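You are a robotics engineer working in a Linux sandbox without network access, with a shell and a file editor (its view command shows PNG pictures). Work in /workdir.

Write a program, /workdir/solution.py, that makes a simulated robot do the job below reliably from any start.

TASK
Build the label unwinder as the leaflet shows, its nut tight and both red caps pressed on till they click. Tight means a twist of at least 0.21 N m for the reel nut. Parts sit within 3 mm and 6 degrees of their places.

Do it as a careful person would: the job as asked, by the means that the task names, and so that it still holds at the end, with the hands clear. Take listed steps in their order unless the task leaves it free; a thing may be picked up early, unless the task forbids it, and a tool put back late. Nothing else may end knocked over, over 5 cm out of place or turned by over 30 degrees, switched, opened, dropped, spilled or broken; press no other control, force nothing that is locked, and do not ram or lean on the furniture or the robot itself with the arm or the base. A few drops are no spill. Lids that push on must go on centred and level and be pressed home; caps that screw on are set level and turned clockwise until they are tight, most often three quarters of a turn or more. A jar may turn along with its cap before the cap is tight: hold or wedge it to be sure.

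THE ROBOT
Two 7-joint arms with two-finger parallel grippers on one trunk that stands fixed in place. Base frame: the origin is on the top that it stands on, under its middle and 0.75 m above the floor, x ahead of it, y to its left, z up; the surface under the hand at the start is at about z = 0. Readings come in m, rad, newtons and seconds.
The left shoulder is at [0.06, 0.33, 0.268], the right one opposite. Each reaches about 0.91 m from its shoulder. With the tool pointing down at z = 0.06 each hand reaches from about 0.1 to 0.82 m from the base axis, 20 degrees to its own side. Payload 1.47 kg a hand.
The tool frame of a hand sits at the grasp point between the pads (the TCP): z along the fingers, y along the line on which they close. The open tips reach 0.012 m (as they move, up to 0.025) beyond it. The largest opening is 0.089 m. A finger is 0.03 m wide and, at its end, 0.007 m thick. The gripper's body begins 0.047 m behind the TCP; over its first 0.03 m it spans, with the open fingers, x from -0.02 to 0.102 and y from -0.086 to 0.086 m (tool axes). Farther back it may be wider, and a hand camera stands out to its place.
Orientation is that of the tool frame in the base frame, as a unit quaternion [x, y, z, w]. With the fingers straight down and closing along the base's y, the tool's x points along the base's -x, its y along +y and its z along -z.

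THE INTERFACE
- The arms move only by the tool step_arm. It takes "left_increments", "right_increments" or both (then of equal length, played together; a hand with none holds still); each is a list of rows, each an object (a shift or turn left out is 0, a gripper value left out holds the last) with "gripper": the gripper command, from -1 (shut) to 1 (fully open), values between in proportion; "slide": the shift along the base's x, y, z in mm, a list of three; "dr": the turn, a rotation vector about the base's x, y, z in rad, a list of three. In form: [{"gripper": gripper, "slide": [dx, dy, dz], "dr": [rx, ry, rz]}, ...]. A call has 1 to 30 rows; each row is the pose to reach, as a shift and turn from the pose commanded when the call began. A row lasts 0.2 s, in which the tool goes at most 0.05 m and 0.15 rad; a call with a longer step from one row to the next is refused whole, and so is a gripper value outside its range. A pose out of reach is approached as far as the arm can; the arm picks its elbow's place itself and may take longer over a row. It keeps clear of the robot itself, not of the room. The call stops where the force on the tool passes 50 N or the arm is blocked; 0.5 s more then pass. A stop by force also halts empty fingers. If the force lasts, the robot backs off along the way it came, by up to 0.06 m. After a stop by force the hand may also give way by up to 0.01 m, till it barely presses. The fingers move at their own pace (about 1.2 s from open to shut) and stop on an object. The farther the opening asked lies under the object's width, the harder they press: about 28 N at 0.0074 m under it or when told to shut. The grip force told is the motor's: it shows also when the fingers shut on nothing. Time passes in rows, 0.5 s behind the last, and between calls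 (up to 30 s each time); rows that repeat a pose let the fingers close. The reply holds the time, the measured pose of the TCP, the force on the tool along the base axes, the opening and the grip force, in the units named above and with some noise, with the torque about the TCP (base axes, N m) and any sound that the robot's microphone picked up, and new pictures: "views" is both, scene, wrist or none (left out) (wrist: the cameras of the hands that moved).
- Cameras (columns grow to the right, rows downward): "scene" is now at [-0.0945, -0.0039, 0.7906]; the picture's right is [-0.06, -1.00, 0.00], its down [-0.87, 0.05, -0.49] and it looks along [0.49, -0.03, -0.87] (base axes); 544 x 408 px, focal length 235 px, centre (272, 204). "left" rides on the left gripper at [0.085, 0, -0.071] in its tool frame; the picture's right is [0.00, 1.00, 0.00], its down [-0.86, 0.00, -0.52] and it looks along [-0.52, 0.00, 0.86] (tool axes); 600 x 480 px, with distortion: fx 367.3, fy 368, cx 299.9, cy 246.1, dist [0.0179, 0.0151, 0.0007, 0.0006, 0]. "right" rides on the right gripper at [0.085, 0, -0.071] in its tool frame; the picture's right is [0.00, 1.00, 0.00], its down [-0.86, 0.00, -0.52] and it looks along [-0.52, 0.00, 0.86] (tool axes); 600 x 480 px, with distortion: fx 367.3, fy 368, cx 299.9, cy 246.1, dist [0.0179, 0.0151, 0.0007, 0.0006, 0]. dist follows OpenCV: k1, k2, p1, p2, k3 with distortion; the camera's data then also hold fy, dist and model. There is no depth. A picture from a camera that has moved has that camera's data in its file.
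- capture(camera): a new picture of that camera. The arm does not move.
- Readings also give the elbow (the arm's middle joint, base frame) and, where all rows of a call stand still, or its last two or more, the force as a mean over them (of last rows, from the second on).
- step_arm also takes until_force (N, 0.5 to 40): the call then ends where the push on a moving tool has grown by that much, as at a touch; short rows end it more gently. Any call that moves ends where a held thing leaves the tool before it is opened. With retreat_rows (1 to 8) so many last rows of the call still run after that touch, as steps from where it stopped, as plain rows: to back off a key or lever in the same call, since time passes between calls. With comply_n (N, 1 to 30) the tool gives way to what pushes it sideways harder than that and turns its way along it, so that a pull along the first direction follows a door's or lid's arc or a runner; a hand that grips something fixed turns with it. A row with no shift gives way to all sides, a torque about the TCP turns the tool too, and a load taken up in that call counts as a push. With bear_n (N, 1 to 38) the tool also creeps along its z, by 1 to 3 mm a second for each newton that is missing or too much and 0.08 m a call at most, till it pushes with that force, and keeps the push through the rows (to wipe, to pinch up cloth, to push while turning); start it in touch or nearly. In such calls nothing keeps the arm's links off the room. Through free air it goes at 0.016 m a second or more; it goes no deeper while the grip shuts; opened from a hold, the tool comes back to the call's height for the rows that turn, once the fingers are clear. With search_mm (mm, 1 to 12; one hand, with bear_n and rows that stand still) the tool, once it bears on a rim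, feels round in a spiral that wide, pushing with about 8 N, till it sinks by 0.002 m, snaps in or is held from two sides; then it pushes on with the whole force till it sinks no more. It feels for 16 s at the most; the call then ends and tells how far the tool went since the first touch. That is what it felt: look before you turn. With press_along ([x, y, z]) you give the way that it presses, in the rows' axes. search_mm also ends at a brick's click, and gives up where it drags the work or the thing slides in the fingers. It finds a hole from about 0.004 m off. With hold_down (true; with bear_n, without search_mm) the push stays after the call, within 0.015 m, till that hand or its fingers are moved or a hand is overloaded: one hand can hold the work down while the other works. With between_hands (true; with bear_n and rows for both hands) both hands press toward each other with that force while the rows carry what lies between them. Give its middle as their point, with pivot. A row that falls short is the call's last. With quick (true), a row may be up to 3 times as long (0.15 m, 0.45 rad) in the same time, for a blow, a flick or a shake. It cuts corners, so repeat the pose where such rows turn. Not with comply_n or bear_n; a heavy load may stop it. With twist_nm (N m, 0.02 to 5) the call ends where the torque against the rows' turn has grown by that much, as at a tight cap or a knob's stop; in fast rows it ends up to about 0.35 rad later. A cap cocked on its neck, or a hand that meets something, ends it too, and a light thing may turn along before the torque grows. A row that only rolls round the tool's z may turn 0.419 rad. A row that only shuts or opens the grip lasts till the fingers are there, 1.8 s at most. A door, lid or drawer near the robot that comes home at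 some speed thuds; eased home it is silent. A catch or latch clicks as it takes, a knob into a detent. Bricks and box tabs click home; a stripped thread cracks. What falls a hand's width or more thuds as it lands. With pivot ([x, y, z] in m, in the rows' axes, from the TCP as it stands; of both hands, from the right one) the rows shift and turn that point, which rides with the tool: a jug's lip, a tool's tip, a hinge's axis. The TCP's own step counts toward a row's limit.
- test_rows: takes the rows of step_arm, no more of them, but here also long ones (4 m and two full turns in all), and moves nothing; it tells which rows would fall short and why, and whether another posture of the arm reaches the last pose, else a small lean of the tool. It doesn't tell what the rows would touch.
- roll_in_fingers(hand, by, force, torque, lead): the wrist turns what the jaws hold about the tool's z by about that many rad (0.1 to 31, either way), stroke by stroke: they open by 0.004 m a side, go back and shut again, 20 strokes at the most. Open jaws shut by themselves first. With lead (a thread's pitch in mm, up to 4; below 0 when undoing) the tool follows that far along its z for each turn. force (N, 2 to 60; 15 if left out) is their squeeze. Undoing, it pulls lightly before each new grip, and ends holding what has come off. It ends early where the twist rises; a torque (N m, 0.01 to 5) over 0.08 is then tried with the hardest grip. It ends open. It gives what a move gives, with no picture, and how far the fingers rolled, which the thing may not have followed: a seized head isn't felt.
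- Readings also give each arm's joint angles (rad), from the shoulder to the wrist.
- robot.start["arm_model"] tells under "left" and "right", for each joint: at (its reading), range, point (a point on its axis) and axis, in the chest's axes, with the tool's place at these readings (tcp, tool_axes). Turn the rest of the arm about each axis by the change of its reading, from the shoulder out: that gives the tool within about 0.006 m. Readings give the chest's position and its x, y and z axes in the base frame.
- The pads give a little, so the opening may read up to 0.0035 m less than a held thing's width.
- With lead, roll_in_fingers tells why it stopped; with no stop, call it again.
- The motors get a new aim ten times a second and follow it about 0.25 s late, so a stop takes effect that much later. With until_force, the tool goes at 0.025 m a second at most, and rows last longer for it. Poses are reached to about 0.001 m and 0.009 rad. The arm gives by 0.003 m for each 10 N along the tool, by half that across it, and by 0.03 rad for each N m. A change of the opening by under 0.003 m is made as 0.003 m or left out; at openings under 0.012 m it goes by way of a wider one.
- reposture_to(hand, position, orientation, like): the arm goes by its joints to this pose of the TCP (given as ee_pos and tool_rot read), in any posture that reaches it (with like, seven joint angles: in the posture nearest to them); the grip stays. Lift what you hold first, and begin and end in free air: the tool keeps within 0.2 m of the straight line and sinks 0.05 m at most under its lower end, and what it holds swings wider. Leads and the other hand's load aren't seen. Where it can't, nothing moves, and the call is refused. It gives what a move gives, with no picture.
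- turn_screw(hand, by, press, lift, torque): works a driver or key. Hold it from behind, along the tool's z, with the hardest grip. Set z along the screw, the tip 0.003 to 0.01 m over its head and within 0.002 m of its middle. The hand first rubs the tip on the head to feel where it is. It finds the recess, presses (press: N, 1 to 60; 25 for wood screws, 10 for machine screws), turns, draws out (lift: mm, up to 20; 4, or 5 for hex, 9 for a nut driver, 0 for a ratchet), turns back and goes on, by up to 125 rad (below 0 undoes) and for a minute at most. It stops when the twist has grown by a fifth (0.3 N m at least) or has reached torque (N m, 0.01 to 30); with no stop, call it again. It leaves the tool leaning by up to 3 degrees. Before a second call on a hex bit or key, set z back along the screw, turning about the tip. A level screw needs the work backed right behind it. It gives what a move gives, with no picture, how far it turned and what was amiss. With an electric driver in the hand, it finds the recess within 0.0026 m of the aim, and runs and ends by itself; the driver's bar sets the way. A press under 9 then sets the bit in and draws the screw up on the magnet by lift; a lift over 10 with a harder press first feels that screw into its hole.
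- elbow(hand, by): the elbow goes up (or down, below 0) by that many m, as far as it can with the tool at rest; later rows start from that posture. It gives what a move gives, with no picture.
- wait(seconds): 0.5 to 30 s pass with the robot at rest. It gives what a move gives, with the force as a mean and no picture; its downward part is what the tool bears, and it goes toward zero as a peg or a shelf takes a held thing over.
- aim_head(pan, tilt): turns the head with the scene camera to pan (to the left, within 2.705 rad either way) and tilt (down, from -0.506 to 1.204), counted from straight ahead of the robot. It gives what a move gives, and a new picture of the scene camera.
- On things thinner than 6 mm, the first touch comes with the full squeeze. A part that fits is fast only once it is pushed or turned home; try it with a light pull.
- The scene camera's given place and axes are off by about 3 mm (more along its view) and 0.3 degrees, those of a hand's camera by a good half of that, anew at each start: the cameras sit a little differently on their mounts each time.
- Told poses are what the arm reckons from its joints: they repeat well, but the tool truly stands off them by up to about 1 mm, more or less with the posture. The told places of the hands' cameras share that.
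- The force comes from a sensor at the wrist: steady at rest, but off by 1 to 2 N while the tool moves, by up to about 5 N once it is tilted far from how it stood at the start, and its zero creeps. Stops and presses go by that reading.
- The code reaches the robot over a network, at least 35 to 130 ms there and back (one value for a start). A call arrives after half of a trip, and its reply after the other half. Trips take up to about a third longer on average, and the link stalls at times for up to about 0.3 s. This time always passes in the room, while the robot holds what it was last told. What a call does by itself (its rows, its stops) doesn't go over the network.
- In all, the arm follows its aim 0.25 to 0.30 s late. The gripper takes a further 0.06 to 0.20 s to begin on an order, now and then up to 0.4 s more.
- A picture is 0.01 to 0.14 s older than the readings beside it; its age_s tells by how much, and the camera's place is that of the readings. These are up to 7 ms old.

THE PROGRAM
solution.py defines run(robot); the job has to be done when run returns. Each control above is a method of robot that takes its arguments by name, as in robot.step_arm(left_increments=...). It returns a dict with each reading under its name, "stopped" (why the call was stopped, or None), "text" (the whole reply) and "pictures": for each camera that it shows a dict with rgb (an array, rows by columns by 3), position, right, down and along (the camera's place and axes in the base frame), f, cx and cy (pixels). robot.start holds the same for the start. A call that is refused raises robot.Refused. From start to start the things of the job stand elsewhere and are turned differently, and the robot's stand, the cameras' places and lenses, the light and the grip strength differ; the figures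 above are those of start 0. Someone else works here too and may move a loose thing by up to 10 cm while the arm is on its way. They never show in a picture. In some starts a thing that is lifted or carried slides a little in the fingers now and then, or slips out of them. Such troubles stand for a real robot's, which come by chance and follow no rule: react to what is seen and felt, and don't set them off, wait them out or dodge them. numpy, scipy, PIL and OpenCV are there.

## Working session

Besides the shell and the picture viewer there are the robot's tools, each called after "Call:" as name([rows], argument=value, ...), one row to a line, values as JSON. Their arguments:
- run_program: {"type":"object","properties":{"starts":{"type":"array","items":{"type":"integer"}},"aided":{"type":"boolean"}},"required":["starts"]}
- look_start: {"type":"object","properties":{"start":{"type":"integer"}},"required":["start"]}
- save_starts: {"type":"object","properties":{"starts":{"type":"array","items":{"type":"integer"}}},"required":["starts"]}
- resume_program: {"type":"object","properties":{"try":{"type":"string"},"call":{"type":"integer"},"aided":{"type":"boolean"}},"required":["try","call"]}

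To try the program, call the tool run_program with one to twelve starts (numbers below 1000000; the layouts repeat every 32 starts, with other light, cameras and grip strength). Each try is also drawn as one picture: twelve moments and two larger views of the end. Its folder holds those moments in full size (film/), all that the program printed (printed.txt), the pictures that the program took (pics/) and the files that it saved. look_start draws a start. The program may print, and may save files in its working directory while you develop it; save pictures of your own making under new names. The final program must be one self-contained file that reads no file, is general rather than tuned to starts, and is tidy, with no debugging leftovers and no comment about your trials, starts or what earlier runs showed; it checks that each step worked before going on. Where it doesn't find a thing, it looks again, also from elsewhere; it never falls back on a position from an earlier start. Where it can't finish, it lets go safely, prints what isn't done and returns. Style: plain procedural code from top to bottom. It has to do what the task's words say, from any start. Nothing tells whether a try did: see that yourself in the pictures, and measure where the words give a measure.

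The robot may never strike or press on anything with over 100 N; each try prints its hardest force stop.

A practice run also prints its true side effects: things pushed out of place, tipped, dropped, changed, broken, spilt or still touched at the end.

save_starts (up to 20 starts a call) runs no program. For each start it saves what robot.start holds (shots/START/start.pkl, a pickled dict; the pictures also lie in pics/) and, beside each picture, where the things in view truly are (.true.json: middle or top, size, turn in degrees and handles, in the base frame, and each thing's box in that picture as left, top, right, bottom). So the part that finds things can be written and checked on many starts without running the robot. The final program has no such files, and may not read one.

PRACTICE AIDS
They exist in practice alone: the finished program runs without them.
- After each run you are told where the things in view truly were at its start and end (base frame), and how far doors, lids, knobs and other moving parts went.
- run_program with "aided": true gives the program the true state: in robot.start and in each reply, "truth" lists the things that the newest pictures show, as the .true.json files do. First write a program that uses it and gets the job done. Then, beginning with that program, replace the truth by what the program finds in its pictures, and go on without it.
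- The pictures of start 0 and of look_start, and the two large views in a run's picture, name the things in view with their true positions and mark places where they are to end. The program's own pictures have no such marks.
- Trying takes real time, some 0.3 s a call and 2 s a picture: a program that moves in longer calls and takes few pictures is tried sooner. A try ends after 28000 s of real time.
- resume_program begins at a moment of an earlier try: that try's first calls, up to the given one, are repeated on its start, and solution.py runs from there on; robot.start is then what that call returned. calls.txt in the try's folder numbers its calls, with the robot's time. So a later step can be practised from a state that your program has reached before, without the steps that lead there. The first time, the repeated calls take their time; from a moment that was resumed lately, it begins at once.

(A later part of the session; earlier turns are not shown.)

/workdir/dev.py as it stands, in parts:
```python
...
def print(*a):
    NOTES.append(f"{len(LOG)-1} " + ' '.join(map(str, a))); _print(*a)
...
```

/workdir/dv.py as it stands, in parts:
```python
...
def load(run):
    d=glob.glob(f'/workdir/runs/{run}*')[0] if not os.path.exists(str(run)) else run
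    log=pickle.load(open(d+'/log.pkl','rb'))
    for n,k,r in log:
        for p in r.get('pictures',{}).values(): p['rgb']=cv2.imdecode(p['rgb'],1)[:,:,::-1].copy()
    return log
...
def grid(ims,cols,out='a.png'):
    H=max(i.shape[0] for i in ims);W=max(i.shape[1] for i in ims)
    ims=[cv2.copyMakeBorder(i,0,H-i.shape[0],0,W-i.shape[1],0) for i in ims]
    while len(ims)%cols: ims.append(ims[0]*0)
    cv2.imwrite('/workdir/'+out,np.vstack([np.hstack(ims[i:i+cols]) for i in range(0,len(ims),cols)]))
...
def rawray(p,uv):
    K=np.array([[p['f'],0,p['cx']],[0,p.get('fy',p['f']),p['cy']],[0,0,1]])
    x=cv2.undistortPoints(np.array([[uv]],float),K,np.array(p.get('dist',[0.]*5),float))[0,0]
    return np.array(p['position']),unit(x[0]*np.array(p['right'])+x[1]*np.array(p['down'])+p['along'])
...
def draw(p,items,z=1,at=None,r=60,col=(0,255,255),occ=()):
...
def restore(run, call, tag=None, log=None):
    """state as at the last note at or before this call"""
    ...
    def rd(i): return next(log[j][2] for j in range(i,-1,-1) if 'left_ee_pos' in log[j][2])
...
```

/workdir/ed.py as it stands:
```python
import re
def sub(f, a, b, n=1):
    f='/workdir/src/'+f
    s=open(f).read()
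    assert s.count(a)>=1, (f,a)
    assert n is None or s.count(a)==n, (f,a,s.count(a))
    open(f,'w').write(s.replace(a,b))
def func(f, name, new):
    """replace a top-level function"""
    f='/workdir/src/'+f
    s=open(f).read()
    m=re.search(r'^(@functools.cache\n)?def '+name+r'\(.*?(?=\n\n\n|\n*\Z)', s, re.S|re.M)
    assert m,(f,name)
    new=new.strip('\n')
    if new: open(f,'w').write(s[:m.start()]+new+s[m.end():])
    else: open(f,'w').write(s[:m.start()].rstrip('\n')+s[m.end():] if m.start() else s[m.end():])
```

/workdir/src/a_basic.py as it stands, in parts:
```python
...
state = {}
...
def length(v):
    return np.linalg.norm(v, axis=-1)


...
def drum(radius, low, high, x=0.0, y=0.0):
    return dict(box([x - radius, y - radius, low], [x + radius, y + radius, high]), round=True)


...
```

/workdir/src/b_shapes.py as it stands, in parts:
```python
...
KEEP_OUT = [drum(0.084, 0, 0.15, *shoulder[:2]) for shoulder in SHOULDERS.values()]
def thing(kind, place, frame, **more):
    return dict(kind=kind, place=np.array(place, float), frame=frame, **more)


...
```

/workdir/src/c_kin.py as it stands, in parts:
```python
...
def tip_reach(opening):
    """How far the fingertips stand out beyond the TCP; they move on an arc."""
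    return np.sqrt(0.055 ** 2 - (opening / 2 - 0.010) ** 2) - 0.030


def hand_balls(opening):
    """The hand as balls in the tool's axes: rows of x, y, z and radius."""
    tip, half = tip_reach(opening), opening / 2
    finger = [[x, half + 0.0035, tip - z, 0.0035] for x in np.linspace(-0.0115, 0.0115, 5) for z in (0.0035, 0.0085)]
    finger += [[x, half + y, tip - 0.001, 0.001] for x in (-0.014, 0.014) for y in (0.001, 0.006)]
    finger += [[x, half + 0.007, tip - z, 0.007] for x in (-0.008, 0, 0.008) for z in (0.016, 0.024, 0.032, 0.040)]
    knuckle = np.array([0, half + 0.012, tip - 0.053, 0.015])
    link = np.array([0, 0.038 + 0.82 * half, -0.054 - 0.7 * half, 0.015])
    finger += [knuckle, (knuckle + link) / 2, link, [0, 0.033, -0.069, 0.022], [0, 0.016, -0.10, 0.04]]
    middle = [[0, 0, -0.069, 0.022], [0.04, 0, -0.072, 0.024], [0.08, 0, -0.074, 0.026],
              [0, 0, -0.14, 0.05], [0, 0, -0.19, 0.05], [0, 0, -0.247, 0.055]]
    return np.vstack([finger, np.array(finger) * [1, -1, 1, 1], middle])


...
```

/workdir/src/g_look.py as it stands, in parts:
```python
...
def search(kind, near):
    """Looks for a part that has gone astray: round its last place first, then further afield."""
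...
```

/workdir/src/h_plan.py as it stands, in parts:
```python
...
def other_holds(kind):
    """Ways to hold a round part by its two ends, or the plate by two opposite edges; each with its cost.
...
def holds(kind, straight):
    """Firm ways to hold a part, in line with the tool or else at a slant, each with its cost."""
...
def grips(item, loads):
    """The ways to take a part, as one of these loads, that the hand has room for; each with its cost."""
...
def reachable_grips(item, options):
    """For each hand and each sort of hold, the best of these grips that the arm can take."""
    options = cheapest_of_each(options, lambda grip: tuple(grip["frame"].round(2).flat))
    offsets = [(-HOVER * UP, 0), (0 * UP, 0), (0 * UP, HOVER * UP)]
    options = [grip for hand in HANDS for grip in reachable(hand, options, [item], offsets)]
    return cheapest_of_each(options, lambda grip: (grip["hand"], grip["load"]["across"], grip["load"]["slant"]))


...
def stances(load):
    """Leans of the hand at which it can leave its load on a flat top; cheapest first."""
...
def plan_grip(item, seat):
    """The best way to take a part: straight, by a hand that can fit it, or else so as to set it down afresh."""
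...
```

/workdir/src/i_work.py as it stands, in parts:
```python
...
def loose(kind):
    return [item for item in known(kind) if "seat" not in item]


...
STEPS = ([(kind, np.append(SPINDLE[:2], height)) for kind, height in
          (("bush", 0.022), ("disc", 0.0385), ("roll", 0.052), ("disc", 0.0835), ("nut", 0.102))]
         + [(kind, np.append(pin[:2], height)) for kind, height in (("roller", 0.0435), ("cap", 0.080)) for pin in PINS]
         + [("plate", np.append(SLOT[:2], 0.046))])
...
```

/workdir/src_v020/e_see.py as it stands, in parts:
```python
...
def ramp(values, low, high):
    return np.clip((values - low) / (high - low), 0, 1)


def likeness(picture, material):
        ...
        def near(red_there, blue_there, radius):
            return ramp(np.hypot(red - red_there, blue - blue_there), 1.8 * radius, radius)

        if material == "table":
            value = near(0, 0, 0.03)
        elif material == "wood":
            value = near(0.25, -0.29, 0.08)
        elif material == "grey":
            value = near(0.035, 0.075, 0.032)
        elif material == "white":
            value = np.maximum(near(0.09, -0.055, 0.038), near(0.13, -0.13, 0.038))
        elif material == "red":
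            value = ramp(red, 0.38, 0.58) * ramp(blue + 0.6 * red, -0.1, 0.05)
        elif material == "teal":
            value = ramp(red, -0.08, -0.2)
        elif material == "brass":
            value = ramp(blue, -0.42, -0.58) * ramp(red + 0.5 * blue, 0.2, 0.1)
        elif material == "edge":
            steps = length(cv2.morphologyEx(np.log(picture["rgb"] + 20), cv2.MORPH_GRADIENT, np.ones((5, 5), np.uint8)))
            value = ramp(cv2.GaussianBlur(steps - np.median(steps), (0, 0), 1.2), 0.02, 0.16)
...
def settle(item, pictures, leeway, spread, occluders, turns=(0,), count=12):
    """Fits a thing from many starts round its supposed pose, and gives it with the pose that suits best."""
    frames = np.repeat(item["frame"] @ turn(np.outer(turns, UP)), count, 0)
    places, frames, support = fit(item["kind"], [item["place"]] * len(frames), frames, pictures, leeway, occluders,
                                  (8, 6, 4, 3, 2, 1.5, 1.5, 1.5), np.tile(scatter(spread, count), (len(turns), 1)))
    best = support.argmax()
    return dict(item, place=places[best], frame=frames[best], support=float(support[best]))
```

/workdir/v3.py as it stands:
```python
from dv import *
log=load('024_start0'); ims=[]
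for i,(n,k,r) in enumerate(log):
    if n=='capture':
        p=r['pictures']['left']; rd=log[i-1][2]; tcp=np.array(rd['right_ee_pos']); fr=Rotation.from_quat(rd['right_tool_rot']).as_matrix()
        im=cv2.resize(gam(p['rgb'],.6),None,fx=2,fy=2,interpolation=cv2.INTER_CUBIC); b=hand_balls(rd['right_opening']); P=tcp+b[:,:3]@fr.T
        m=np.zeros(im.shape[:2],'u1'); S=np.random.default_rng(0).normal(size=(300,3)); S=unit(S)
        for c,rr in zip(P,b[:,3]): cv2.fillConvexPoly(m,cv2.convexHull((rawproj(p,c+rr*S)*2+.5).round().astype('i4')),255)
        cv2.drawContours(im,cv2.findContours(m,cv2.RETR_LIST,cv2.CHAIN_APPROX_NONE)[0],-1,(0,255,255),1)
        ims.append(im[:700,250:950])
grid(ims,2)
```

View /workdir/a.png

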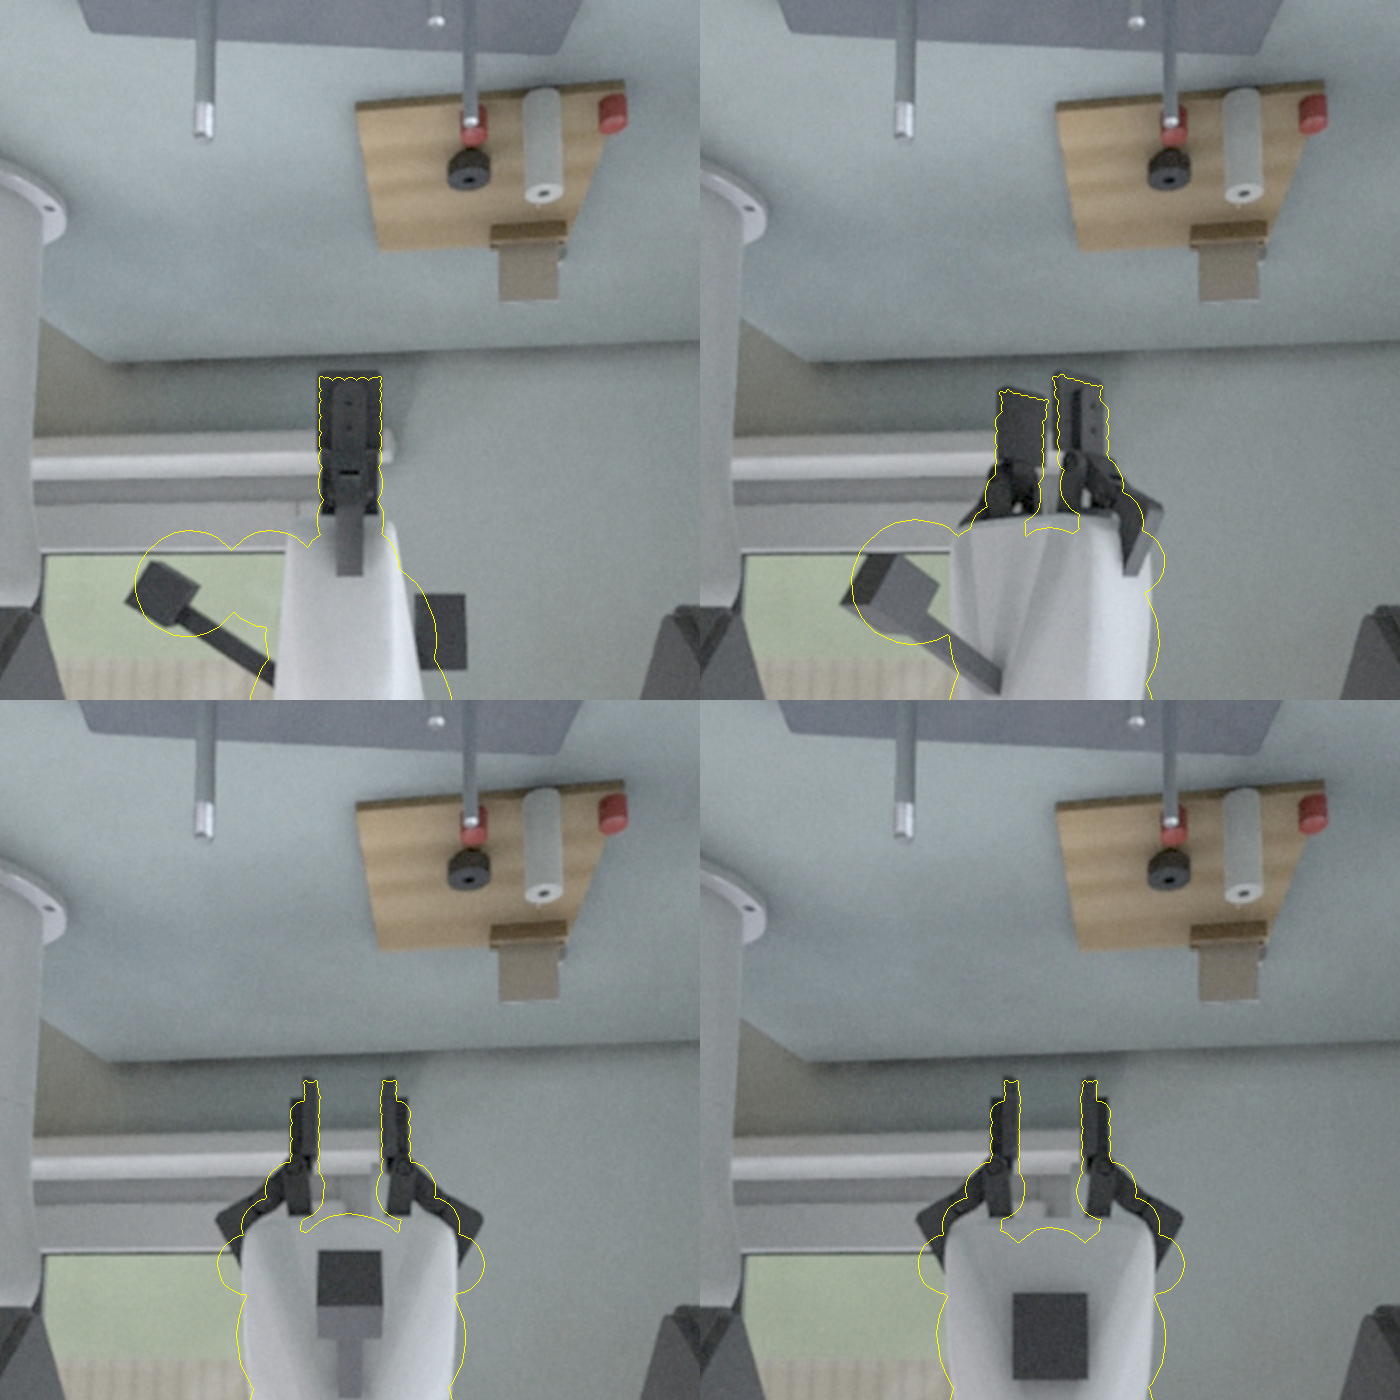

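```bash
cd /workdir && export OMP_NUM_THREADS=1 OPENBLAS_NUM_THREADS=1 && cat > v4.py <<'E'
from dv import *
log=load('024_start0'); V=[]
for i,(n,k,r) in enumerate(log):
    if n=='capture':
        p=r['pictures']['left']; rd=log[i-1][2]; V.append((p,np.array(rd['right_ee_pos']),Rotation.from_quat(rd['right_tool_rot']).as_matrix()))
def hit(v,uv,ax,val):
    p,t,f=V[v]; o,d=rawray(p,((uv[0]+250-.5)/2,(uv[1]-.5)/2)); o=(o-t)@f; d=d@f
    if val is None: print(o)
    if ax==1: val=np.sign(o[1])*val
    return ((o+d*(val-o[ax])/d[ax])*1000).round(1)
print('box',hit(0,(465,595),1,.015),hit(0,(467,670),1,.015),hit(3,(313,593),0,-.058),hit(3,(387,680),0,-.058))
print('link',hit(2,(216,519),0,.006),hit(2,(483,520),0,.006),hit(2,(236,560),0,.006),hit(2,(278,472),0,.006))
print('cam',hit(0,(125,603),1,.012),hit(0,(152,561),1,.012),hit(0,(200,585),1,.012),hit(2,(318,551),0,.09),hit(2,(381,551),0,.09))
print('body',hit(2,(243,545),0,.01),hit(2,(262,520),0,.01),hit(2,(245,690),0,.01), hit(0,(395,527),1,.03),hit(0,(420,690),1,.02))
print(log[-2][2]['right_opening'], tip_reach(.032))
E
python3 v4.py
```

```text
box [-54.3  15.  -80.3] [ -54.4   15.  -114.9] [-58.   15.7 -79.2] [ -58.   -14.9 -114.6]
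link [  6.  -66.4 -43.2] [  6.   65.6 -44.1] [  6.  -56.1 -63.4] [  6.  -35.9 -19.8]
cam [107.8  12.  -83.6] [ 95.6  12.  -63.7] [ 72.2  12.  -75.2] [ 90.  -12.2 -63.3] [ 90.   11.6 -63.3]
body [ 10.  -52.2 -56.3] [ 10.  -43.1 -44.1] [  10.   -50.2 -124.8] [-20.6  30.  -49.2] [ -31.8   20.  -123.3]
0.032 0.02467174773134658
```

```bash
cd /workdir && export OMP_NUM_THREADS=1 OPENBLAS_NUM_THREADS=1 && python3 - <<'E'
from ed import *
sub('c_kin.py','''    link = np.array([0, 0.038 + 0.82 * half, -0.054 - 0.7 * half, 0.015])
    finger += [knuckle, (knuckle + link) / 2, link, [0, 0.033, -0.069, 0.022], [0, 0.016, -0.10, 0.04]]
    middle = [[0, 0, -0.069, 0.022], [0.04, 0, -0.072, 0.024], [0.08, 0, -0.074, 0.026],
              [0, 0, -0.14, 0.05], [0, 0, -0.19, 0.05], [0, 0, -0.247, 0.055]]
    return np.vstack([finger, np.array(finger) * [1, -1, 1, 1], middle])
''','''    link = np.array([0, 0.045 + 0.73 * half, -0.037 - 0.65 * half, 0.011])
    palm = [[x, y, -0.055, 0.008] for x in (-0.013, 0.013) for y in (0.012, 0.036)]
    plug = [[-0.047, 0.009, z, 0.0105] for z in (-0.087, -0.108)]
    side = np.array(finger + [knuckle, (knuckle + link) / 2, link] + palm + plug
                    + [[0, 0.033, -0.069, 0.022], [0, 0.016, -0.10, 0.04]])
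    middle = [[0, 0, -0.069, 0.022], [0.05, 0, -0.10, 0.02], [0.087, 0, -0.078, 0.025],
              [0, 0, -0.14, 0.05], [0, 0, -0.19, 0.05], [0, 0, -0.247, 0.055]]
    return np.vstack([side, side * [1, -1, 1, 1], middle])
''')
E
sed -i 's/ims.append(im\[:700,250:950\])/ims.append(im[300:,300:900])/; s/grid(ims,2)/grid([ims[0],ims[1],ims[3]],3)/' v3.py; python3 v3.py; cat u2.py; cat t8.py
```

```text
from dv import *
import time
log,pic=restore('020_start63',220)
state['things']=[t for t in others(known('plate')) if 'seat' not in t]
it=[t for t in known('nut')][0]; base=known('base')[0]; gb=known('guide board')[0]
def T(tag,kind,place,frame):
    it.update(kind=kind,place=np.array(place),frame=frame); seat=dict(STEPS)[kind]; t0=time.time()
    g=plan_grip(it,seat)
    if g:
        l=g['load']; r=None if g['direct'] else resting_places(g['hand'],l,seat,[it])[0]
        print(tag,kind,g['hand'],f"c{g['cost']:.1f} across {l['across']} slant {np.degrees(l['slant']):.0f} picklean {np.degrees(np.arcsin(g['frame'][2,0])):.0f} {l['place']*1000}",r and f"rest {r['place']} lean {np.degrees(r['lean']):.0f} drop {r['drop']*1000:.1f} c{r['cost']:.1f}",f"{time.time()-t0:.0f}s",flush=True)
    else: print(tag,kind,'NONE',f"{time.time()-t0:.0f}s",flush=True)
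D=frame_along([0.001,0,-1])
for k in ('nut','cap'):
    T('down on base',k,[.2924,-.1832,.024],D); T('down',k,[.25,-.3,depth_below(k,D)+.002*(k=='cap')],D)
T('down','roll',[.25,-.3,.021],D)
for k,r in (('cap',.008),('roller',.01),('nut',.0138),('roll',.028),('bush',.016)):
    T('lying',k,[.25,-.3,r],frame_along([1,1,0]))
    T('lying along base',k,point_of(base,[-.05,.0655+r,r]),frame_along(base['frame'][:,0]))
    T('lying along base',k,point_of(base,[.08,-.0655-r,r]),frame_along(base['frame'][:,0]))
for y in (0,1,2):
    T('flat','plate',[.25,-.3,.0017],turn(y*UP)@turn([0,np.pi/2,0]))
T('side','plate',[.25,-.3,.0217],turn([np.pi/2,0,0]))
T('lean','plate',[.25,-.3,.011],turn([0,1.15,0])@turn([np.pi/2,0,0]))
T('up','plate',[.25,-.3,.03],np.eye(3))
T('near mast','bush',[.01,-.166,.006],np.eye(3))
# offline planning check on truth (upright/tilt approximations)
from dv import *
import lay,time,pickle
NAMES={'unwinder base':'base','reel disc':'disc','pickup label roll':'roll','brass bush':'bush','guide roller':'roller','peel plate':'plate','reel nut':'nut','pin cap':'cap','reel board':'reel board','guide board':'guide board','unwinder leaflet':'leaflet'}
from cache import *
for i in [int(a) for a in sys.argv[1:]]:
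    D,th,F=prepared(DATA[i]); state['things']=[t for t in F]; state['pictures']=[D[0][1]]
    state.update({'active':'right','failed grips':[]})
    for b in F[2:]:
        tr=[t for t in th if t['kind']==b['kind']]
        if tr: b.update(place=tr[0]['place'],frame=tr[0]['frame'])
    for t in th:
        if t['kind'] in GRIPS:
            P=views_of(D,t); state['things'].append(find_part(t['kind'],P,t['place'],.02) if t['tilt'] else t)
    r=dict(state['reading'])
    for h in HANDS:
        q=np.append(PARKED,0); r[h+'_joint angles']=q; r[h+'_ee_pos']=chain(h,q)[0][0]
    state['reading']=r; o=[]
    for k,seat in STEPS:
        t0=time.time(); L=[(it,plan_grip(it,seat)) for it in known(k) if 'seat' not in it]
        if not L: continue
        it,g=min(L,key=lambda p:p[1]['cost'] if p[1] else 99)
        o.append(f"{k}{tilt(it):.0f}:"+(f"{g['hand'][0]}{'' if g['direct'] else '*'+str(round(np.degrees(g['load']['slant'])))} {g['cost']:.1f}" if g else 'NONE')+f" {time.time()-t0:.0f}s")
        it['seat']=seat; move_base(F[1]['place'],F[1]['frame'])
    print(DATA[i][-7:],' | '.join(o),flush=True)
```

View /workdir/a.png

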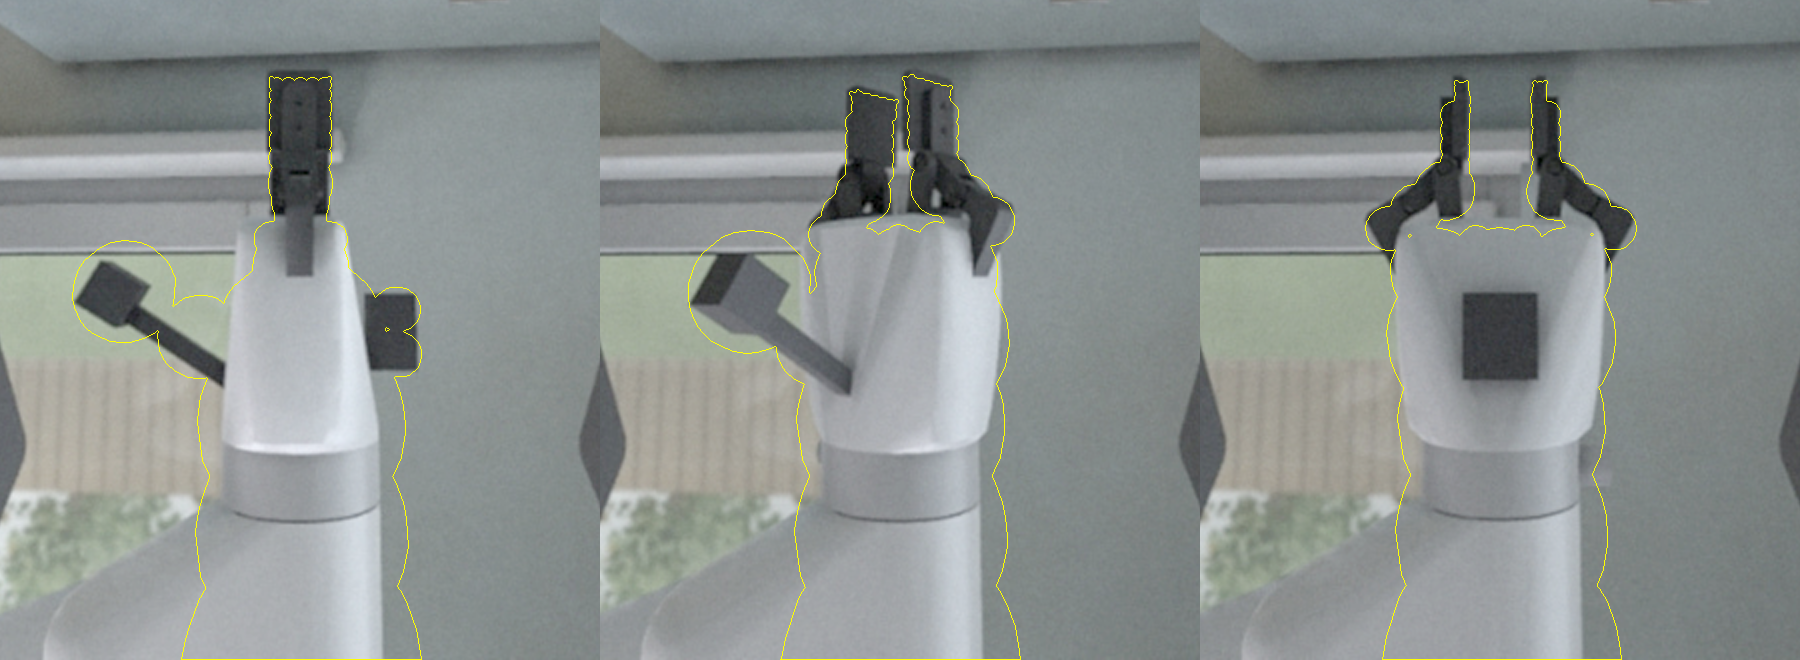

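```bash
cd /workdir && export OMP_NUM_THREADS=1 OPENBLAS_NUM_THREADS=1 && (python3 u2.py > o1.txt 2>&1 &) ; cat > v5.py <<'E'
from dv import *
import time
log,pic=restore('021_start108',225); state['failed grips']=[]
for k in ('roller','cap'):
  for it in loose(k):
    t0=time.time(); g=plan_grip(it,dict(STEPS)[k]); print(k,it['place'],it['frame'][:,2],g and (g['hand'],g['direct'],g['cost'],np.degrees(g['load']['slant']),g['load']['across']),time.time()-t0)
log,pic=restore('021_start121',109); ims=[]
C=[i for i in range(110,152) if log[i][0]=='capture']; print(C)
it=thing('roll',[.111,.076,.029],np.eye(3))
for c in (111,113,136,138,148,150):
    if log[c][0]=='capture':
        p=pic(c); s=settle(it,[p],[.005,.005,.002,.01,.01,.05],[.004,.004,0,0,0,0],[]); print(c,p['camera'],s['support'],s['place'],state['mount']); ims.append(draw(p,[s],3,it['place'],70))
grid(ims,3)
E
python3 v5.py; sleep 20; cut -c1-150 o1.txt; grep -n "roll " runs/021_start121/notes.txt | head -20 | cut -c1-120
```

```text
roller [ 0.1461 -0.2752  0.0098] [ 0.8371 -0.547   0.    ] None 4.84709620475769
cap [ 0.2169 -0.1848  0.016 ] [-0. -0.  1.] ('left', True, np.float64(0.2865976166207098), np.float64(0.0), 0) 1.2797625064849854
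cap [ 0.1583 -0.1881  0.007 ] [-0.9941  0.0886  0.063 ] ('left', False, np.float64(9.913537981183772), np.float64(90.0), 0) 2.5422489643096924
[111, 113, 115, 117, 119, 121, 123, 125, 127, 130, 132, 134, 136, 138, 142, 144, 146, 148, 150]
111 right 0.7540772464916307 [0.1103 0.076  0.0304] {'right': array([-0.0003,  0.0006, -0.0005])}
113 right 0.9264621972420392 [0.1105 0.0763 0.0306] {'right': array([-0.0003,  0.0006, -0.0005])}
136 right 0.8018016556085192 [0.1107 0.0761 0.0298] {'right': array([-0.0003,  0.0006, -0.0005])}
138 right 0.8247485926373442 [0.1115 0.0755 0.0297] {'right': array([-0.0003,  0.0006, -0.0005])}
148 left 0.7764128054514043 [0.1114 0.0798 0.0287] {'right': array([-0.0003,  0.0006, -0.0005])}
150 left 0.84454290512268 [0.1123 0.0776 0.0281] {'right': array([-0.0003,  0.0006, -0.0005])}
down on base nut left c14.8 across 0 slant 150 picklean -30 [ 9.75    0.     21.7069] rest [0.2214 0.025  0.0378] lean 40 drop 4.0 c10.3 4s
down nut left c13.2 across 0 slant -135 picklean 45 [-9.2322  0.     22.1042] rest [0.2415 0.0405 0.0382] lean -30 drop 0.6 c8.2 4s
down on base cap left c13.3 across 0 slant 160 picklean -20 [-7.658   0.     26.9033] rest [ 0.1169 -0.0903  0.029 ] lean 60 drop 0.0 c8.2 8s
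down cap left c12.6 across 0 slant 160 picklean -20 [-7.658   0.     26.9033] rest [ 0.1169 -0.0903  0.029 ] lean 60 drop 0.0 c8.2 7s
19:21 ends roll 1.276 0
20:21 spot roll [109.   75.7  29.5] ax[0.07, 0.01, 1.0] s=0.52
21:27 ends roll 4.32 0
22:27 inspect roll [111.2  76.   29. ] ax[-0.0, 0.0, 1.0] s=0.47
58:113 ends roll 1.17 0
59:113 spot roll [109.4  76.3  30.9] ax[0.06, 0.0, 1.0] s=0.40
60:117 ends roll 1.458 0
61:117 spot roll [110.1  75.5  30.7] ax[0.03, 0.03, 1.0] s=0.41
62:121 ends roll 0 0
63:121 spot roll [ 387.4 -331.3   40.1] ax[0.46, -0.76, 0.47] s=0.23
64:125 ends roll 0 0
65:125 spot roll [ 537.5 -424.5   37. ] ax[-0.52, 0.85, 0.14] s=0.17
66:130 ends roll 0 0
67:130 spot roll [371.5 251.9  32. ] ax[0.92, 0.37, 0.11] s=0.14
68:134 ends roll 4.943 0
69:134 spot roll [111.   78.6  33.8] ax[0.03, 0.04, 1.0] s=0.43
70:138 ends roll 3.96 0
71:138 inspect roll [111.1  75.9  29. ] ax[-0.0, 0.0, 1.0] s=0.52
73:150 ends roll 5.564 0
74:150 spot roll [109.9  76.4  29. ] ax[0.0, 0.0, 1.0] s=0.79
```

View /workdir/a.png

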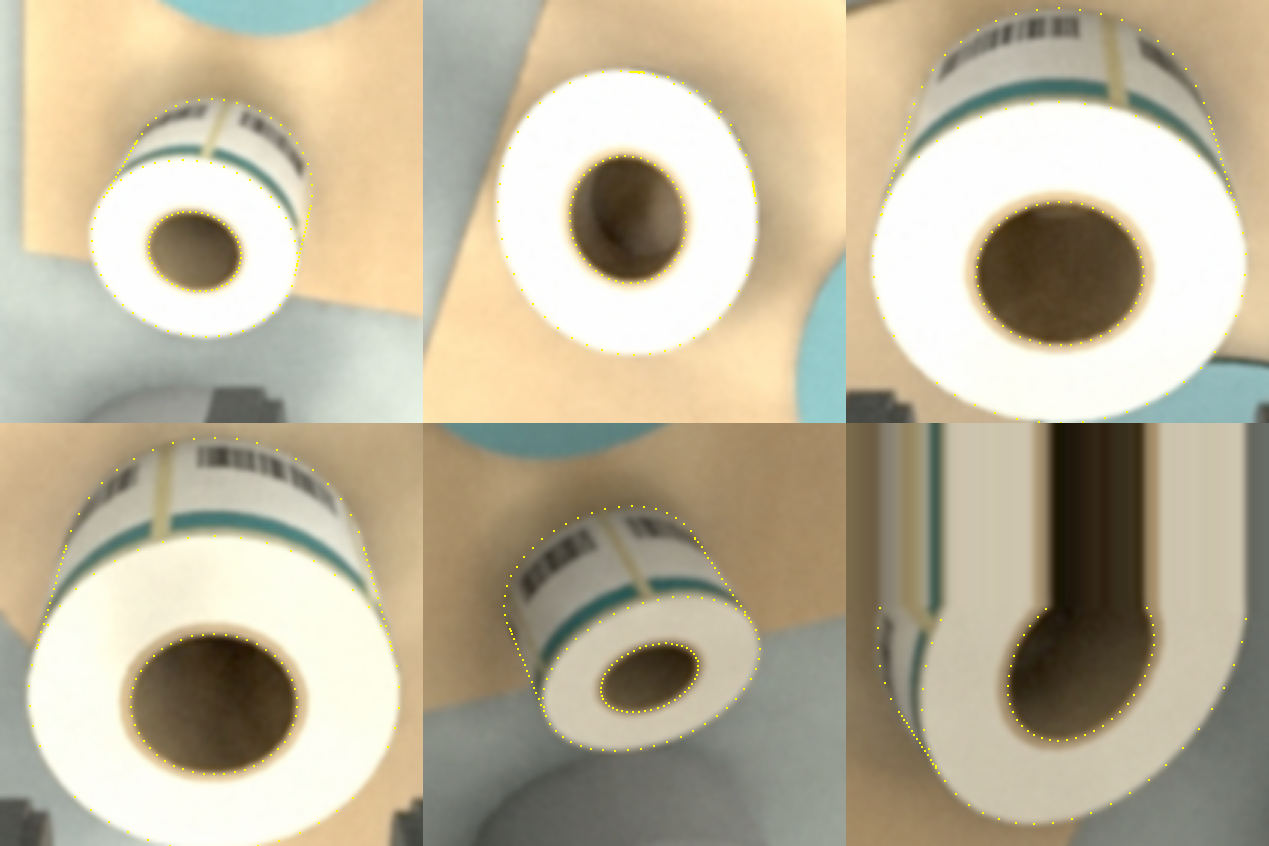

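```bash
cd /workdir && export OMP_NUM_THREADS=1 OPENBLAS_NUM_THREADS=1 && python3 - <<'E'
from ed import *
sub('e_see.py','''            value = np.maximum(near(0.09, -0.055, 0.038), near(0.13, -0.13, 0.038))
''','''            glare = ramp(picture["rgb"].min(2), 215, 235) * ramp(picture["rgb"][..., 0], 240, 250)
            value = np.max([near(0.09, -0.055, 0.038), near(0.13, -0.13, 0.038), glare], 0)
''')
E
cut -c1-150 o1.txt | tail -22; cat e4.py; cut -c1-200 runs/022_start108/notes.txt | head -30; awk '$1>=222 && $1<=260' runs/021_start108/notes.txt | cut -c1-150 | head -16
```

```text
down on base nut left c14.8 across 0 slant 150 picklean -30 [ 9.75    0.     21.7069] rest [0.2214 0.025  0.0378] lean 40 drop 4.0 c10.3 4s
down nut left c13.2 across 0 slant -135 picklean 45 [-9.2322  0.     22.1042] rest [0.2415 0.0405 0.0382] lean -30 drop 0.6 c8.2 4s
down on base cap left c13.3 across 0 slant 160 picklean -20 [-7.658   0.     26.9033] rest [ 0.1169 -0.0903  0.029 ] lean 60 drop 0.0 c8.2 8s
down cap left c12.6 across 0 slant 160 picklean -20 [-7.658   0.     26.9033] rest [ 0.1169 -0.0903  0.029 ] lean 60 drop 0.0 c8.2 7s
down roll left c10.2 across 0 slant 150 picklean -30 [ 0.      0.     22.9711] rest [ 0.1172 -0.0901  0.0392] lean 60 drop 0.0 c7.1 11s
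lying cap left c8.2 across 0 slant -55 picklean 35 [-4.8192  0.     23.39  ] rest [0.1913 0.01   0.0382] lean -35 drop 3.5 c2.6 2s
lying along base cap left c11.8 across 2 slant 0 picklean 15 [11.      0.     24.9636] rest [0.2095 0.0305 0.041 ] lean 0 drop 0.0 c6.2 2s

def _run(robot):
    state.update({"robot": robot, "reading": robot.start, "arm_model": robot.start["arm_model"], "chest": np.array(robot.start["chest position"]), "things": [], "load": dict.fromkeys(HANDS), "mount": {}, "table colour": {}, "active": "right", "failed grips": [], "last seen": {}, "clicked": False})
    for hand in HANDS: park(hand)
    state["pictures"] = [snap("scene")]
    for kind in ("leaflet", "base") + BOARDS: spot_fixture(kind)
    out = []
    for hand, centre, ang, r0, openings, leans in (('left', SHOULDERS['right'], .9, .2, (.025, .08), (0, .4)), ('left', np.zeros(3), -.3, .25, (.025,), (0,.4)), ('right', SHOULDERS['right'], .6, .24, (.025,), (.5, .7))):
        park(HANDS[hand == 'left'])
        c = centre * [1, 1, 0]; d = heading(ang)
        q = elbow_up(hand, c + d * (r0 + .06) + .2 * UP, hand_frame(np.pi))[0]
        q[6] = 0; travel(hand, q)
        for opening in openings:
            set_opening(hand, opening)
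            now, F0 = pose_of(hand)
            for lean in leans:
                for yaw in np.arange(-5, 6) * np.pi / 6:
                    F1 = turn(yaw * UP) @ F0
                    F = turn(lean * np.cross(UP, d)) @ F1
                    P = [(now, F1), (c + d * r0 + .03 * UP, F)] + [(c + d * r + .03 * UP, F) for r in np.linspace(r0, .06, 28)]
                    r = command('test_rows', **{hand + '_increments': [dict(slide=(1000 * (p - now)).tolist(), dr=turn_between(F0, f).tolist()) for p, f in P]})
                    out.append((hand, c, opening, lean, yaw, P, r['text']))
    pickle.dump(out, open('probe.pkl', 'wb'))
    for hand in HANDS: park(hand)
3 fixture leaflet [410.  -4.   0.] ax[0.0, 0.0, 1.0] s=2.34
3 fixture base [242. -32.   0.] ax[0.0, 0.0, 1.0] s=1.30
3 fixture reel board [302. 244.   0.] ax[0.0, 0.0, 1.0] s=1.22
3 fixture guide board [ 262. -272.    0.] ax[0.0, 0.0, 1.0] s=1.33
real 108s cpu 2s
222 left 0.0008479 [-0.6 -0.8 66.1] [-0.5, 1.5, 3.1]
225 confirm 0.8965 0.715 [0.1 0.6 1.6] 138.9
225 plan roller [ 146.1 -275.2    9.8] ax[0.84, -0.55, 0.0] s=0.78 left False 65 [ 8.  0. 22.] 0.029 6.98
228 hover roller s=0.73 d=[-0.5 -0.6 -0.4] rot=[-0.  -0.   0.1]
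230 grip left [ 18.3 -10.8  46.3] 0.0289 None
232 Trying again: the fingers did not get round the roller.
237 inspect roller [ 145.9 -275.4    9.5] ax[-0.84, 0.55, 0.0] s=0.80
237 plan roller [ 145.9 -275.4    9.5] ax[-0.84, 0.55, 0.0] s=0.80 left False -110 [11.  0. 22.] 0.025 8.159
240 hover roller s=0.82 d=[-0.5  0.3 -0.1] rot=[-0.  -0.1 -0. ]
242 grip left [ 7.3  0.3 16.8] 0.0248 None
244 Trying again: the fingers did not get round the roller.
249 inspect roller [ 145.9 -275.5    9.4] ax[-0.84, 0.55, 0.0] s=0.81
249 plan roller [ 145.9 -275.5    9.4] ax[-0.84, 0.55, 0.0] s=0.81 left False 75 [-2.5  0.  25.6] 0.025 8.474
252 hover roller s=0.79 d=[-0.4  0.1 -0.1] rot=[-0.  -0.  -0.1]
254 grip left [3.  1.2 8.9] 0.0248 None
256 Trying again: the fingers did not get round the roller.
```

```bash
cd /workdir && export OMP_NUM_THREADS=1 OPENBLAS_NUM_THREADS=1 && cat > v6.py <<'E'
from dv import *
import re
log=load('021_start108')
K=[drum(0.0001,0,.15,.06,-.33)]
for l in open('runs/021_start108/notes.txt'):
    if ' grip left' in l and int(l.split()[0])>225:
        c=int(l.split()[0]); r=log[c][2]; tcp=np.array(r['left_ee_pos']); fr=Rotation.from_quat(r['left_tool_rot']).as_matrix()
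        b=hand_balls(r['left_opening']); P=tcp+b[:,:3]@fr.T; d=length(P[:,:2]-[.06,-.33])-b[:,3]; o=np.argsort(d)[:1]
        print(l.strip()[:50],tcp,fr[:,2].round(2),[(round(d[i],3),b[i].round(3).tolist(),round(P[i,2],3)) for i in o], re.findall(r'short[^\n]*',r['text'])[:1])
out=pickle.load(open('runs/022_start108/probe.pkl','rb'))
print(out[0][-1][:600])
for hand,c,op,lean,yaw,P,t in out:
    m=re.search(r'[Rr]ows? (\d+)',t)
    if m and c[1] and int(m[1])>3:
        p,f=P[int(m[1])-2]; b=hand_balls(op); Q=p+b[:,:3]@f.T; d=length(Q[:,:2]-c[:2])-b[:,3]; i=d.argmin()
        print(hand,op,lean,round(np.degrees(yaw)),f"r={length((p-c)[:2]):.3f} d={d[i]:.3f}",b[i].round(3),round(Q[i,2],3))
E
python3 v6.py
```

```text
230 grip left [ 18.3 -10.8  46.3] 0.0289 None [ 0.1657 -0.2877  0.0794] [-0.35  0.23 -0.91] [(np.float64(0.082), [0.0, 0.056, -0.046, 0.011], np.float64(0.121))] ['short by 0.026 m and 0.0 rad)']
242 grip left [ 7.3  0.3 16.8] 0.0248 None [ 0.1539 -0.268   0.0499] [-0.42 -0.01 -0.91] [(np.float64(0.075), [0.0, 0.054, -0.045, 0.011], np.float64(0.105))] ['short by 0.018 m and 0.0 rad)']
254 grip left [3.  1.2 8.9] 0.0248 None [ 0.1596 -0.274   0.0416] [-0.36 -0.07 -0.93] [(np.float64(0.078), [0.0, 0.054, -0.045, 0.011], np.float64(0.098))] ['short by 0.01 m and 0.0 rad)']
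267 grip left [ 19.  -11.7  45.7] 0.0289 None [ 0.1661 -0.2882  0.0787] [-0.35  0.24 -0.91] [(np.float64(0.082), [0.0, 0.056, -0.046, 0.011], np.float64(0.12))] ['short by 0.025 m and 0.0 rad)']
279 grip left [ 6.4  0.  13.3] 0.0248 None [ 0.1532 -0.2683  0.0464] [-0.42 -0.02 -0.91] [(np.float64(0.075), [0.0, 0.054, -0.045, 0.011], np.float64(0.101))] ['short by 0.015 m and 0.0 rad)']
291 grip left [4.  0.7 8.9] 0.0248 None [ 0.1603 -0.2745  0.0417] [-0.35 -0.07 -0.93] [(np.float64(0.078), [0.0, 0.054, -0.045, 0.011], np.float64(0.098))] ['short by 0.01 m and 0.0 rad)']
304 grip left [ 18.1 -11.3  44.2] 0.0289 None [ 0.1653 -0.2876  0.0771] [-0.35  0.23 -0.91] [(np.float64(0.081), [0.0, 0.056, -0.046, 0.011], np.float64(0.119))] ['short by 0.024 m and 0.0 rad)']
316 grip left [ 6.3  0.5 14.4] 0.0248 None [ 0.1528 -0.2679  0.0475] [-0.42 -0.01 -0.91] [(np.float64(0.074), [0.0, 0.054, -0.045, 0.011], np.float64(0.102))] ['short by 0.016 m and 0.0 rad)']
328 grip left [4.2 0.6 9.7] 0.0248 None [ 0.1607 -0.2746  0.0424] [-0.35 -0.06 -0.93] [(np.float64(0.078), [0.0, 0.054, -0.045, 0.011], np.float64(0.098))] ['short by 0.01 m and 0.0 rad)']
left hand would fall short: row 15, 16, 17, 18, 19, 20, 21, 22, 23, 24, 25, 26, 27, 28, 29, 30 (row 15: the arm would meet the robot's body; short by 0.005 m and 0.0 rad; no clear posture reaches the last pose from here)
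left 0.025 0 -150 r=0.143 d=0.078 [ 0.    -0.054 -0.045  0.011] 0.075
left 0.025 0 -120 r=0.138 d=0.082 [ 0.    -0.054 -0.045  0.011] 0.075
left 0.025 0 -90 r=0.143 d=0.058 [ 0.087  0.    -0.078  0.025] 0.108
left 0.025 0 -60 r=0.174 d=0.062 [ 0.087  0.    -0.078  0.025] 0.108
left 0.025 0 -30 r=0.159 d=0.066 [ 0.087  0.    -0.078  0.025] 0.108
left 0.025 0 0 r=0.127 d=0.072 [ 0.     0.    -0.247  0.055] 0.277
left 0.025 0 30 r=0.143 d=0.078 [ 0.     0.054 -0.045  0.011] 0.075
left 0.025 0 60 r=0.138 d=0.082 [ 0.     0.054 -0.045  0.011] 0.075
left 0.025 0 90 r=0.117 d=0.062 [ 0.     0.    -0.247  0.055] 0.277
left 0.025 0 120 r=0.122 d=0.065 [-0.047  0.009 -0.087  0.01 ] 0.117
left 0.025 0 150 r=0.122 d=0.067 [-0.047 -0.009 -0.087  0.01 ] 0.117
left 0.025 0.4 -150 r=0.117 d=0.074 [ 0.    -0.054 -0.045  0.011] 0.093
left 0.025 0.4 -120 r=0.117 d=0.083 [ 0.    -0.054 -0.045  0.011] 0.09
left 0.025 0.4 -90 r=0.107 d=0.058 [ 0.087  0.    -0.078  0.025] 0.131
left 0.025 0.4 -60 r=0.133 d=0.058 [ 0.087  0.    -0.078  0.025] 0.136
left 0.025 0.4 -30 r=0.122 d=0.066 [ 0.087  0.    -0.078  0.025] 0.132
left 0.025 0.4 0 r=0.101 d=0.070 [0.014 0.019 0.024 0.001] 0.017
left 0.025 0.4 30 r=0.117 d=0.074 [ 0.     0.054 -0.045  0.011] 0.093
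left 0.025 0.4 60 r=0.117 d=0.083 [ 0.     0.054 -0.045  0.011] 0.09
left 0.025 0.4 90 r=0.101 d=0.072 [-0.014  0.019  0.024  0.001] 0.016
left 0.025 0.4 120 r=0.091 d=0.069 [-0.014  0.014  0.024  0.001] 0.014
left 0.025 0.4 150 r=0.096 d=0.067 [-0.014 -0.019  0.024  0.001] 0.016
left 0.08 0 -150 r=0.159 d=0.073 [ 0.    -0.074 -0.063  0.011] 0.093
left 0.08 0 -120 r=0.153 d=0.083 [ 0.    -0.074 -0.063  0.011] 0.093
left 0.08 0 -90 r=0.143 d=0.058 [ 0.087  0.    -0.078  0.025] 0.108
left 0.08 0 -60 r=0.174 d=0.062 [ 0.087  0.    -0.078  0.025] 0.108
left 0.08 0 -30 r=0.159 d=0.066 [ 0.087  0.    -0.078  0.025] 0.108
left 0.08 0 0 r=0.127 d=0.065 [ 0.     0.074 -0.063  0.011] 0.093
left 0.08 0 30 r=0.159 d=0.073 [ 0.     0.074 -0.063  0.011] 0.093
left 0.08 0 60 r=0.153 d=0.083 [ 0.     0.074 -0.063  0.011] 0.093
left 0.08 0 90 r=0.117 d=0.062 [ 0.     0.    -0.247  0.055] 0.277
left 0.08 0 120 r=0.122 d=0.065 [-0.047  0.009 -0.087  0.01 ] 0.117
left 0.08 0 150 r=0.122 d=0.067 [-0.047 -0.009 -0.087  0.01 ] 0.117
left 0.08 0.4 -150 r=0.133 d=0.078 [ 0.    -0.074 -0.063  0.011] 0.117
left 0.08 0.4 -120 r=0.127 d=0.078 [ 0.014 -0.046  0.015  0.001] 0.034
left 0.08 0.4 -90 r=0.117 d=0.067 [ 0.087  0.    -0.078  0.025] 0.131
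left 0.08 0.4 -60 r=0.133 d=0.058 [ 0.087  0.    -0.078  0.025] 0.136
left 0.08 0.4 -30 r=0.122 d=0.066 [ 0.087  0.    -0.078  0.025] 0.132
left 0.08 0.4 0 r=0.122 d=0.074 [0.014 0.046 0.015 0.001] 0.034
left 0.08 0.4 30 r=0.133 d=0.078 [ 0.     0.074 -0.063  0.011] 0.117
left 0.08 0.4 60 r=0.127 d=0.078 [-0.014  0.046  0.015  0.001] 0.034
left 0.08 0.4 90 r=0.117 d=0.083 [-0.014  0.046  0.015  0.001] 0.03
left 0.08 0.4 120 r=0.091 d=0.071 [-0.047  0.009 -0.087  0.01 ] 0.129
left 0.08 0.4 150 r=0.096 d=0.067 [-0.014 -0.041  0.015  0.001] 0.028
right 0.025 0.5 -150 r=0.113 d=0.070 [ 0.087  0.    -0.078  0.025] 0.134
right 0.025 0.5 -120 r=0.107 d=0.074 [0.014 0.019 0.024 0.001] 0.02
right 0.025 0.5 -90 r=0.113 d=0.077 [ 0.     0.054 -0.045  0.011] 0.096
right 0.025 0.5 -60 r=0.113 d=0.081 [-0.014  0.019  0.024  0.001] 0.02
right 0.025 0.5 -30 r=0.107 d=0.076 [-0.014  0.019  0.024  0.001] 0.019
right 0.025 0.5 0 r=0.100 d=0.076 [-0.014 -0.014  0.024  0.001] 0.016
right 0.025 0.5 30 r=0.107 d=0.076 [-0.014 -0.019  0.024  0.001] 0.019
right 0.025 0.5 60 r=0.107 d=0.074 [-0.014 -0.019  0.024  0.001] 0.02
right 0.025 0.5 90 r=0.113 d=0.076 [ 0.    -0.054 -0.045  0.011] 0.096
right 0.025 0.5 120 r=0.113 d=0.081 [ 0.014 -0.019  0.024  0.001] 0.02
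right 0.025 0.5 150 r=0.107 d=0.064 [ 0.087  0.    -0.078  0.025] 0.135
right 0.025 0.7 -150 r=0.107 d=0.074 [0.014 0.019 0.024 0.001] 0.025
right 0.025 0.7 -120 r=0.113 d=0.079 [0.014 0.019 0.024 0.001] 0.027
right 0.025 0.7 -90 r=0.113 d=0.084 [0.    0.016 0.021 0.004] 0.024
right 0.025 0.7 -60 r=0.113 d=0.079 [-0.014  0.019  0.024  0.001] 0.027
right 0.025 0.7 -30 r=0.107 d=0.074 [-0.014  0.019  0.024  0.001] 0.026
right 0.025 0.7 0 r=0.100 d=0.074 [-0.014 -0.014  0.024  0.001] 0.021
right 0.025 0.7 30 r=0.107 d=0.074 [-0.014 -0.019  0.024  0.001] 0.025
right 0.025 0.7 60 r=0.113 d=0.079 [-0.014 -0.019  0.024  0.001] 0.027
right 0.025 0.7 90 r=0.113 d=0.084 [ 0.    -0.016  0.021  0.004] 0.024
right 0.025 0.7 120 r=0.113 d=0.079 [ 0.014 -0.019  0.024  0.001] 0.026
right 0.025 0.7 150 r=0.107 d=0.074 [ 0.014 -0.019  0.024  0.001] 0.025
```

```bash
cd /workdir && export OMP_NUM_THREADS=1 OPENBLAS_NUM_THREADS=1 && cat > v7.py <<'E'
from dv import *
log,pic=restore('021_start108',225); state['failed grips']=[]
it=loose('roller')[0]; seat=STEPS[6][1]
print([(t['kind'],t['place']) for t in state['things'] if length(t['place']-it['place'])<.15])
for r in (.084,.08,.076,.072):
    for s in KEEP_OUT: s['half'][:2]=r
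    for loads in [holds('roller', False)] + other_holds('roller'):
        G=grips(it,[dict(l,cost=l['cost']+w['cost']) for l in loads for w in stances(l)[:1]]); R=reachable_grips(it,G)
        print(r,len(G),len(R),[(g['hand'][0],round(g['cost'],1),round(np.degrees(g['load']['slant'])),g['frame'][:,2].round(2).tolist()) for g in R[:3]])
p=pic(228); grid([draw(p,[t for t in state['things'] if length(t['place']-it['place'])<.2],1.5)],1)
E
python3 v7.py; cut -c1-150 o1.txt | tail -n +8
```

```text
[('guide board', array([ 0.2529, -0.2752, -0.    ])), ('cap', array([ 0.2169, -0.1848,  0.016 ])), ('cap', array([ 0.1583, -0.1881,  0.007 ])), ('roller', array([ 0.1461, -0.2752,  0.0098]))]
0.084 0 0 []
0.084 0 0 []
0.08 0 0 []
0.08 0 0 []
0.076 15 3 [('l', np.float64(10.3), -55, [-0.6, 0.14, -0.79]), ('l', np.float64(10.5), 110, [-0.42, -0.02, -0.91]), ('r', np.float64(11.5), -55, [-0.6, 0.14, -0.79])]
0.076 0 0 []
0.072 68 6 [('l', np.float64(5.3), 75, [-0.35, -0.07, -0.93]), ('l', np.float64(9.1), 110, [-0.42, -0.02, -0.91]), ('l', np.float64(9.6), -55, [-0.6, 0.14, -0.79])]
0.072 0 0 []
lying along base cap left c11.0 across 2 slant 0 picklean 0 [-11.       0.      21.9636] rest [0.2055 0.0155 0.038 ] lean 0 drop 0.0 c6.2 2s
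lying roller left c6.8 across 0 slant -55 picklean 35 [ 0.  0. 26.] rest [0.175  0.0551 0.053 ] lean -50 drop 0.0 c1.5 6s
lying along base roller left c10.4 across 2 slant 0 picklean 0 [-11.       0.      16.1416] rest [0.2055 0.0155 0.0341] lean 0 drop 0.0 c6.2 4s
lying along base roller left c10.4 across 2 slant 0 picklean 0 [-11.       0.      16.1416] rest [0.2055 0.0155 0.0341] lean 0 drop 0.0 c6.2 5s
lying nut left c5.6 across 0 slant -65 picklean 25 [ 6.2658  0.     22.9286] rest [0.2191 0.0398 0.0409] lean -45 drop 1.5 c1.9 3s
lying along base nut left c10.6 across 2 slant 0 picklean 15 [ 8.      0.     21.9636] rest [0.2069 0.029  0.0434] lean 0 drop 0.0 c6.2 3s
lying along base nut left c10.2 across 2 slant 0 picklean 0 [-8.      0.     18.9636] rest [0.204  0.0181 0.0404] lean 0 drop 0.0 c6.2 3s
lying roll left c4.3 across 0 slant -55 picklean 35 [ 0.      0.     14.9711] rest [0.2197 0.0408 0.0441] lean -45 drop 0.0 c0.8 5s
lying along base roll left c4.3 across 0 slant 55 picklean -35 [ 0.      0.     20.9711] rest [0.183  0.0139 0.0448] lean 50 drop 0.0 c0.8 3s
lying along base roll right c5.3 across 0 slant 55 picklean -35 [ 0.      0.     20.9711] rest [0.2611 0.217  0.0368] lean 50 drop 0.0 c1.3 5s
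lying bush left c4.5 across 0 slant -65 picklean 25 [ 4.      0.     19.6717] rest [0.2202 0.0417 0.0378] lean -40 drop 0.0 c1.3 5s
```

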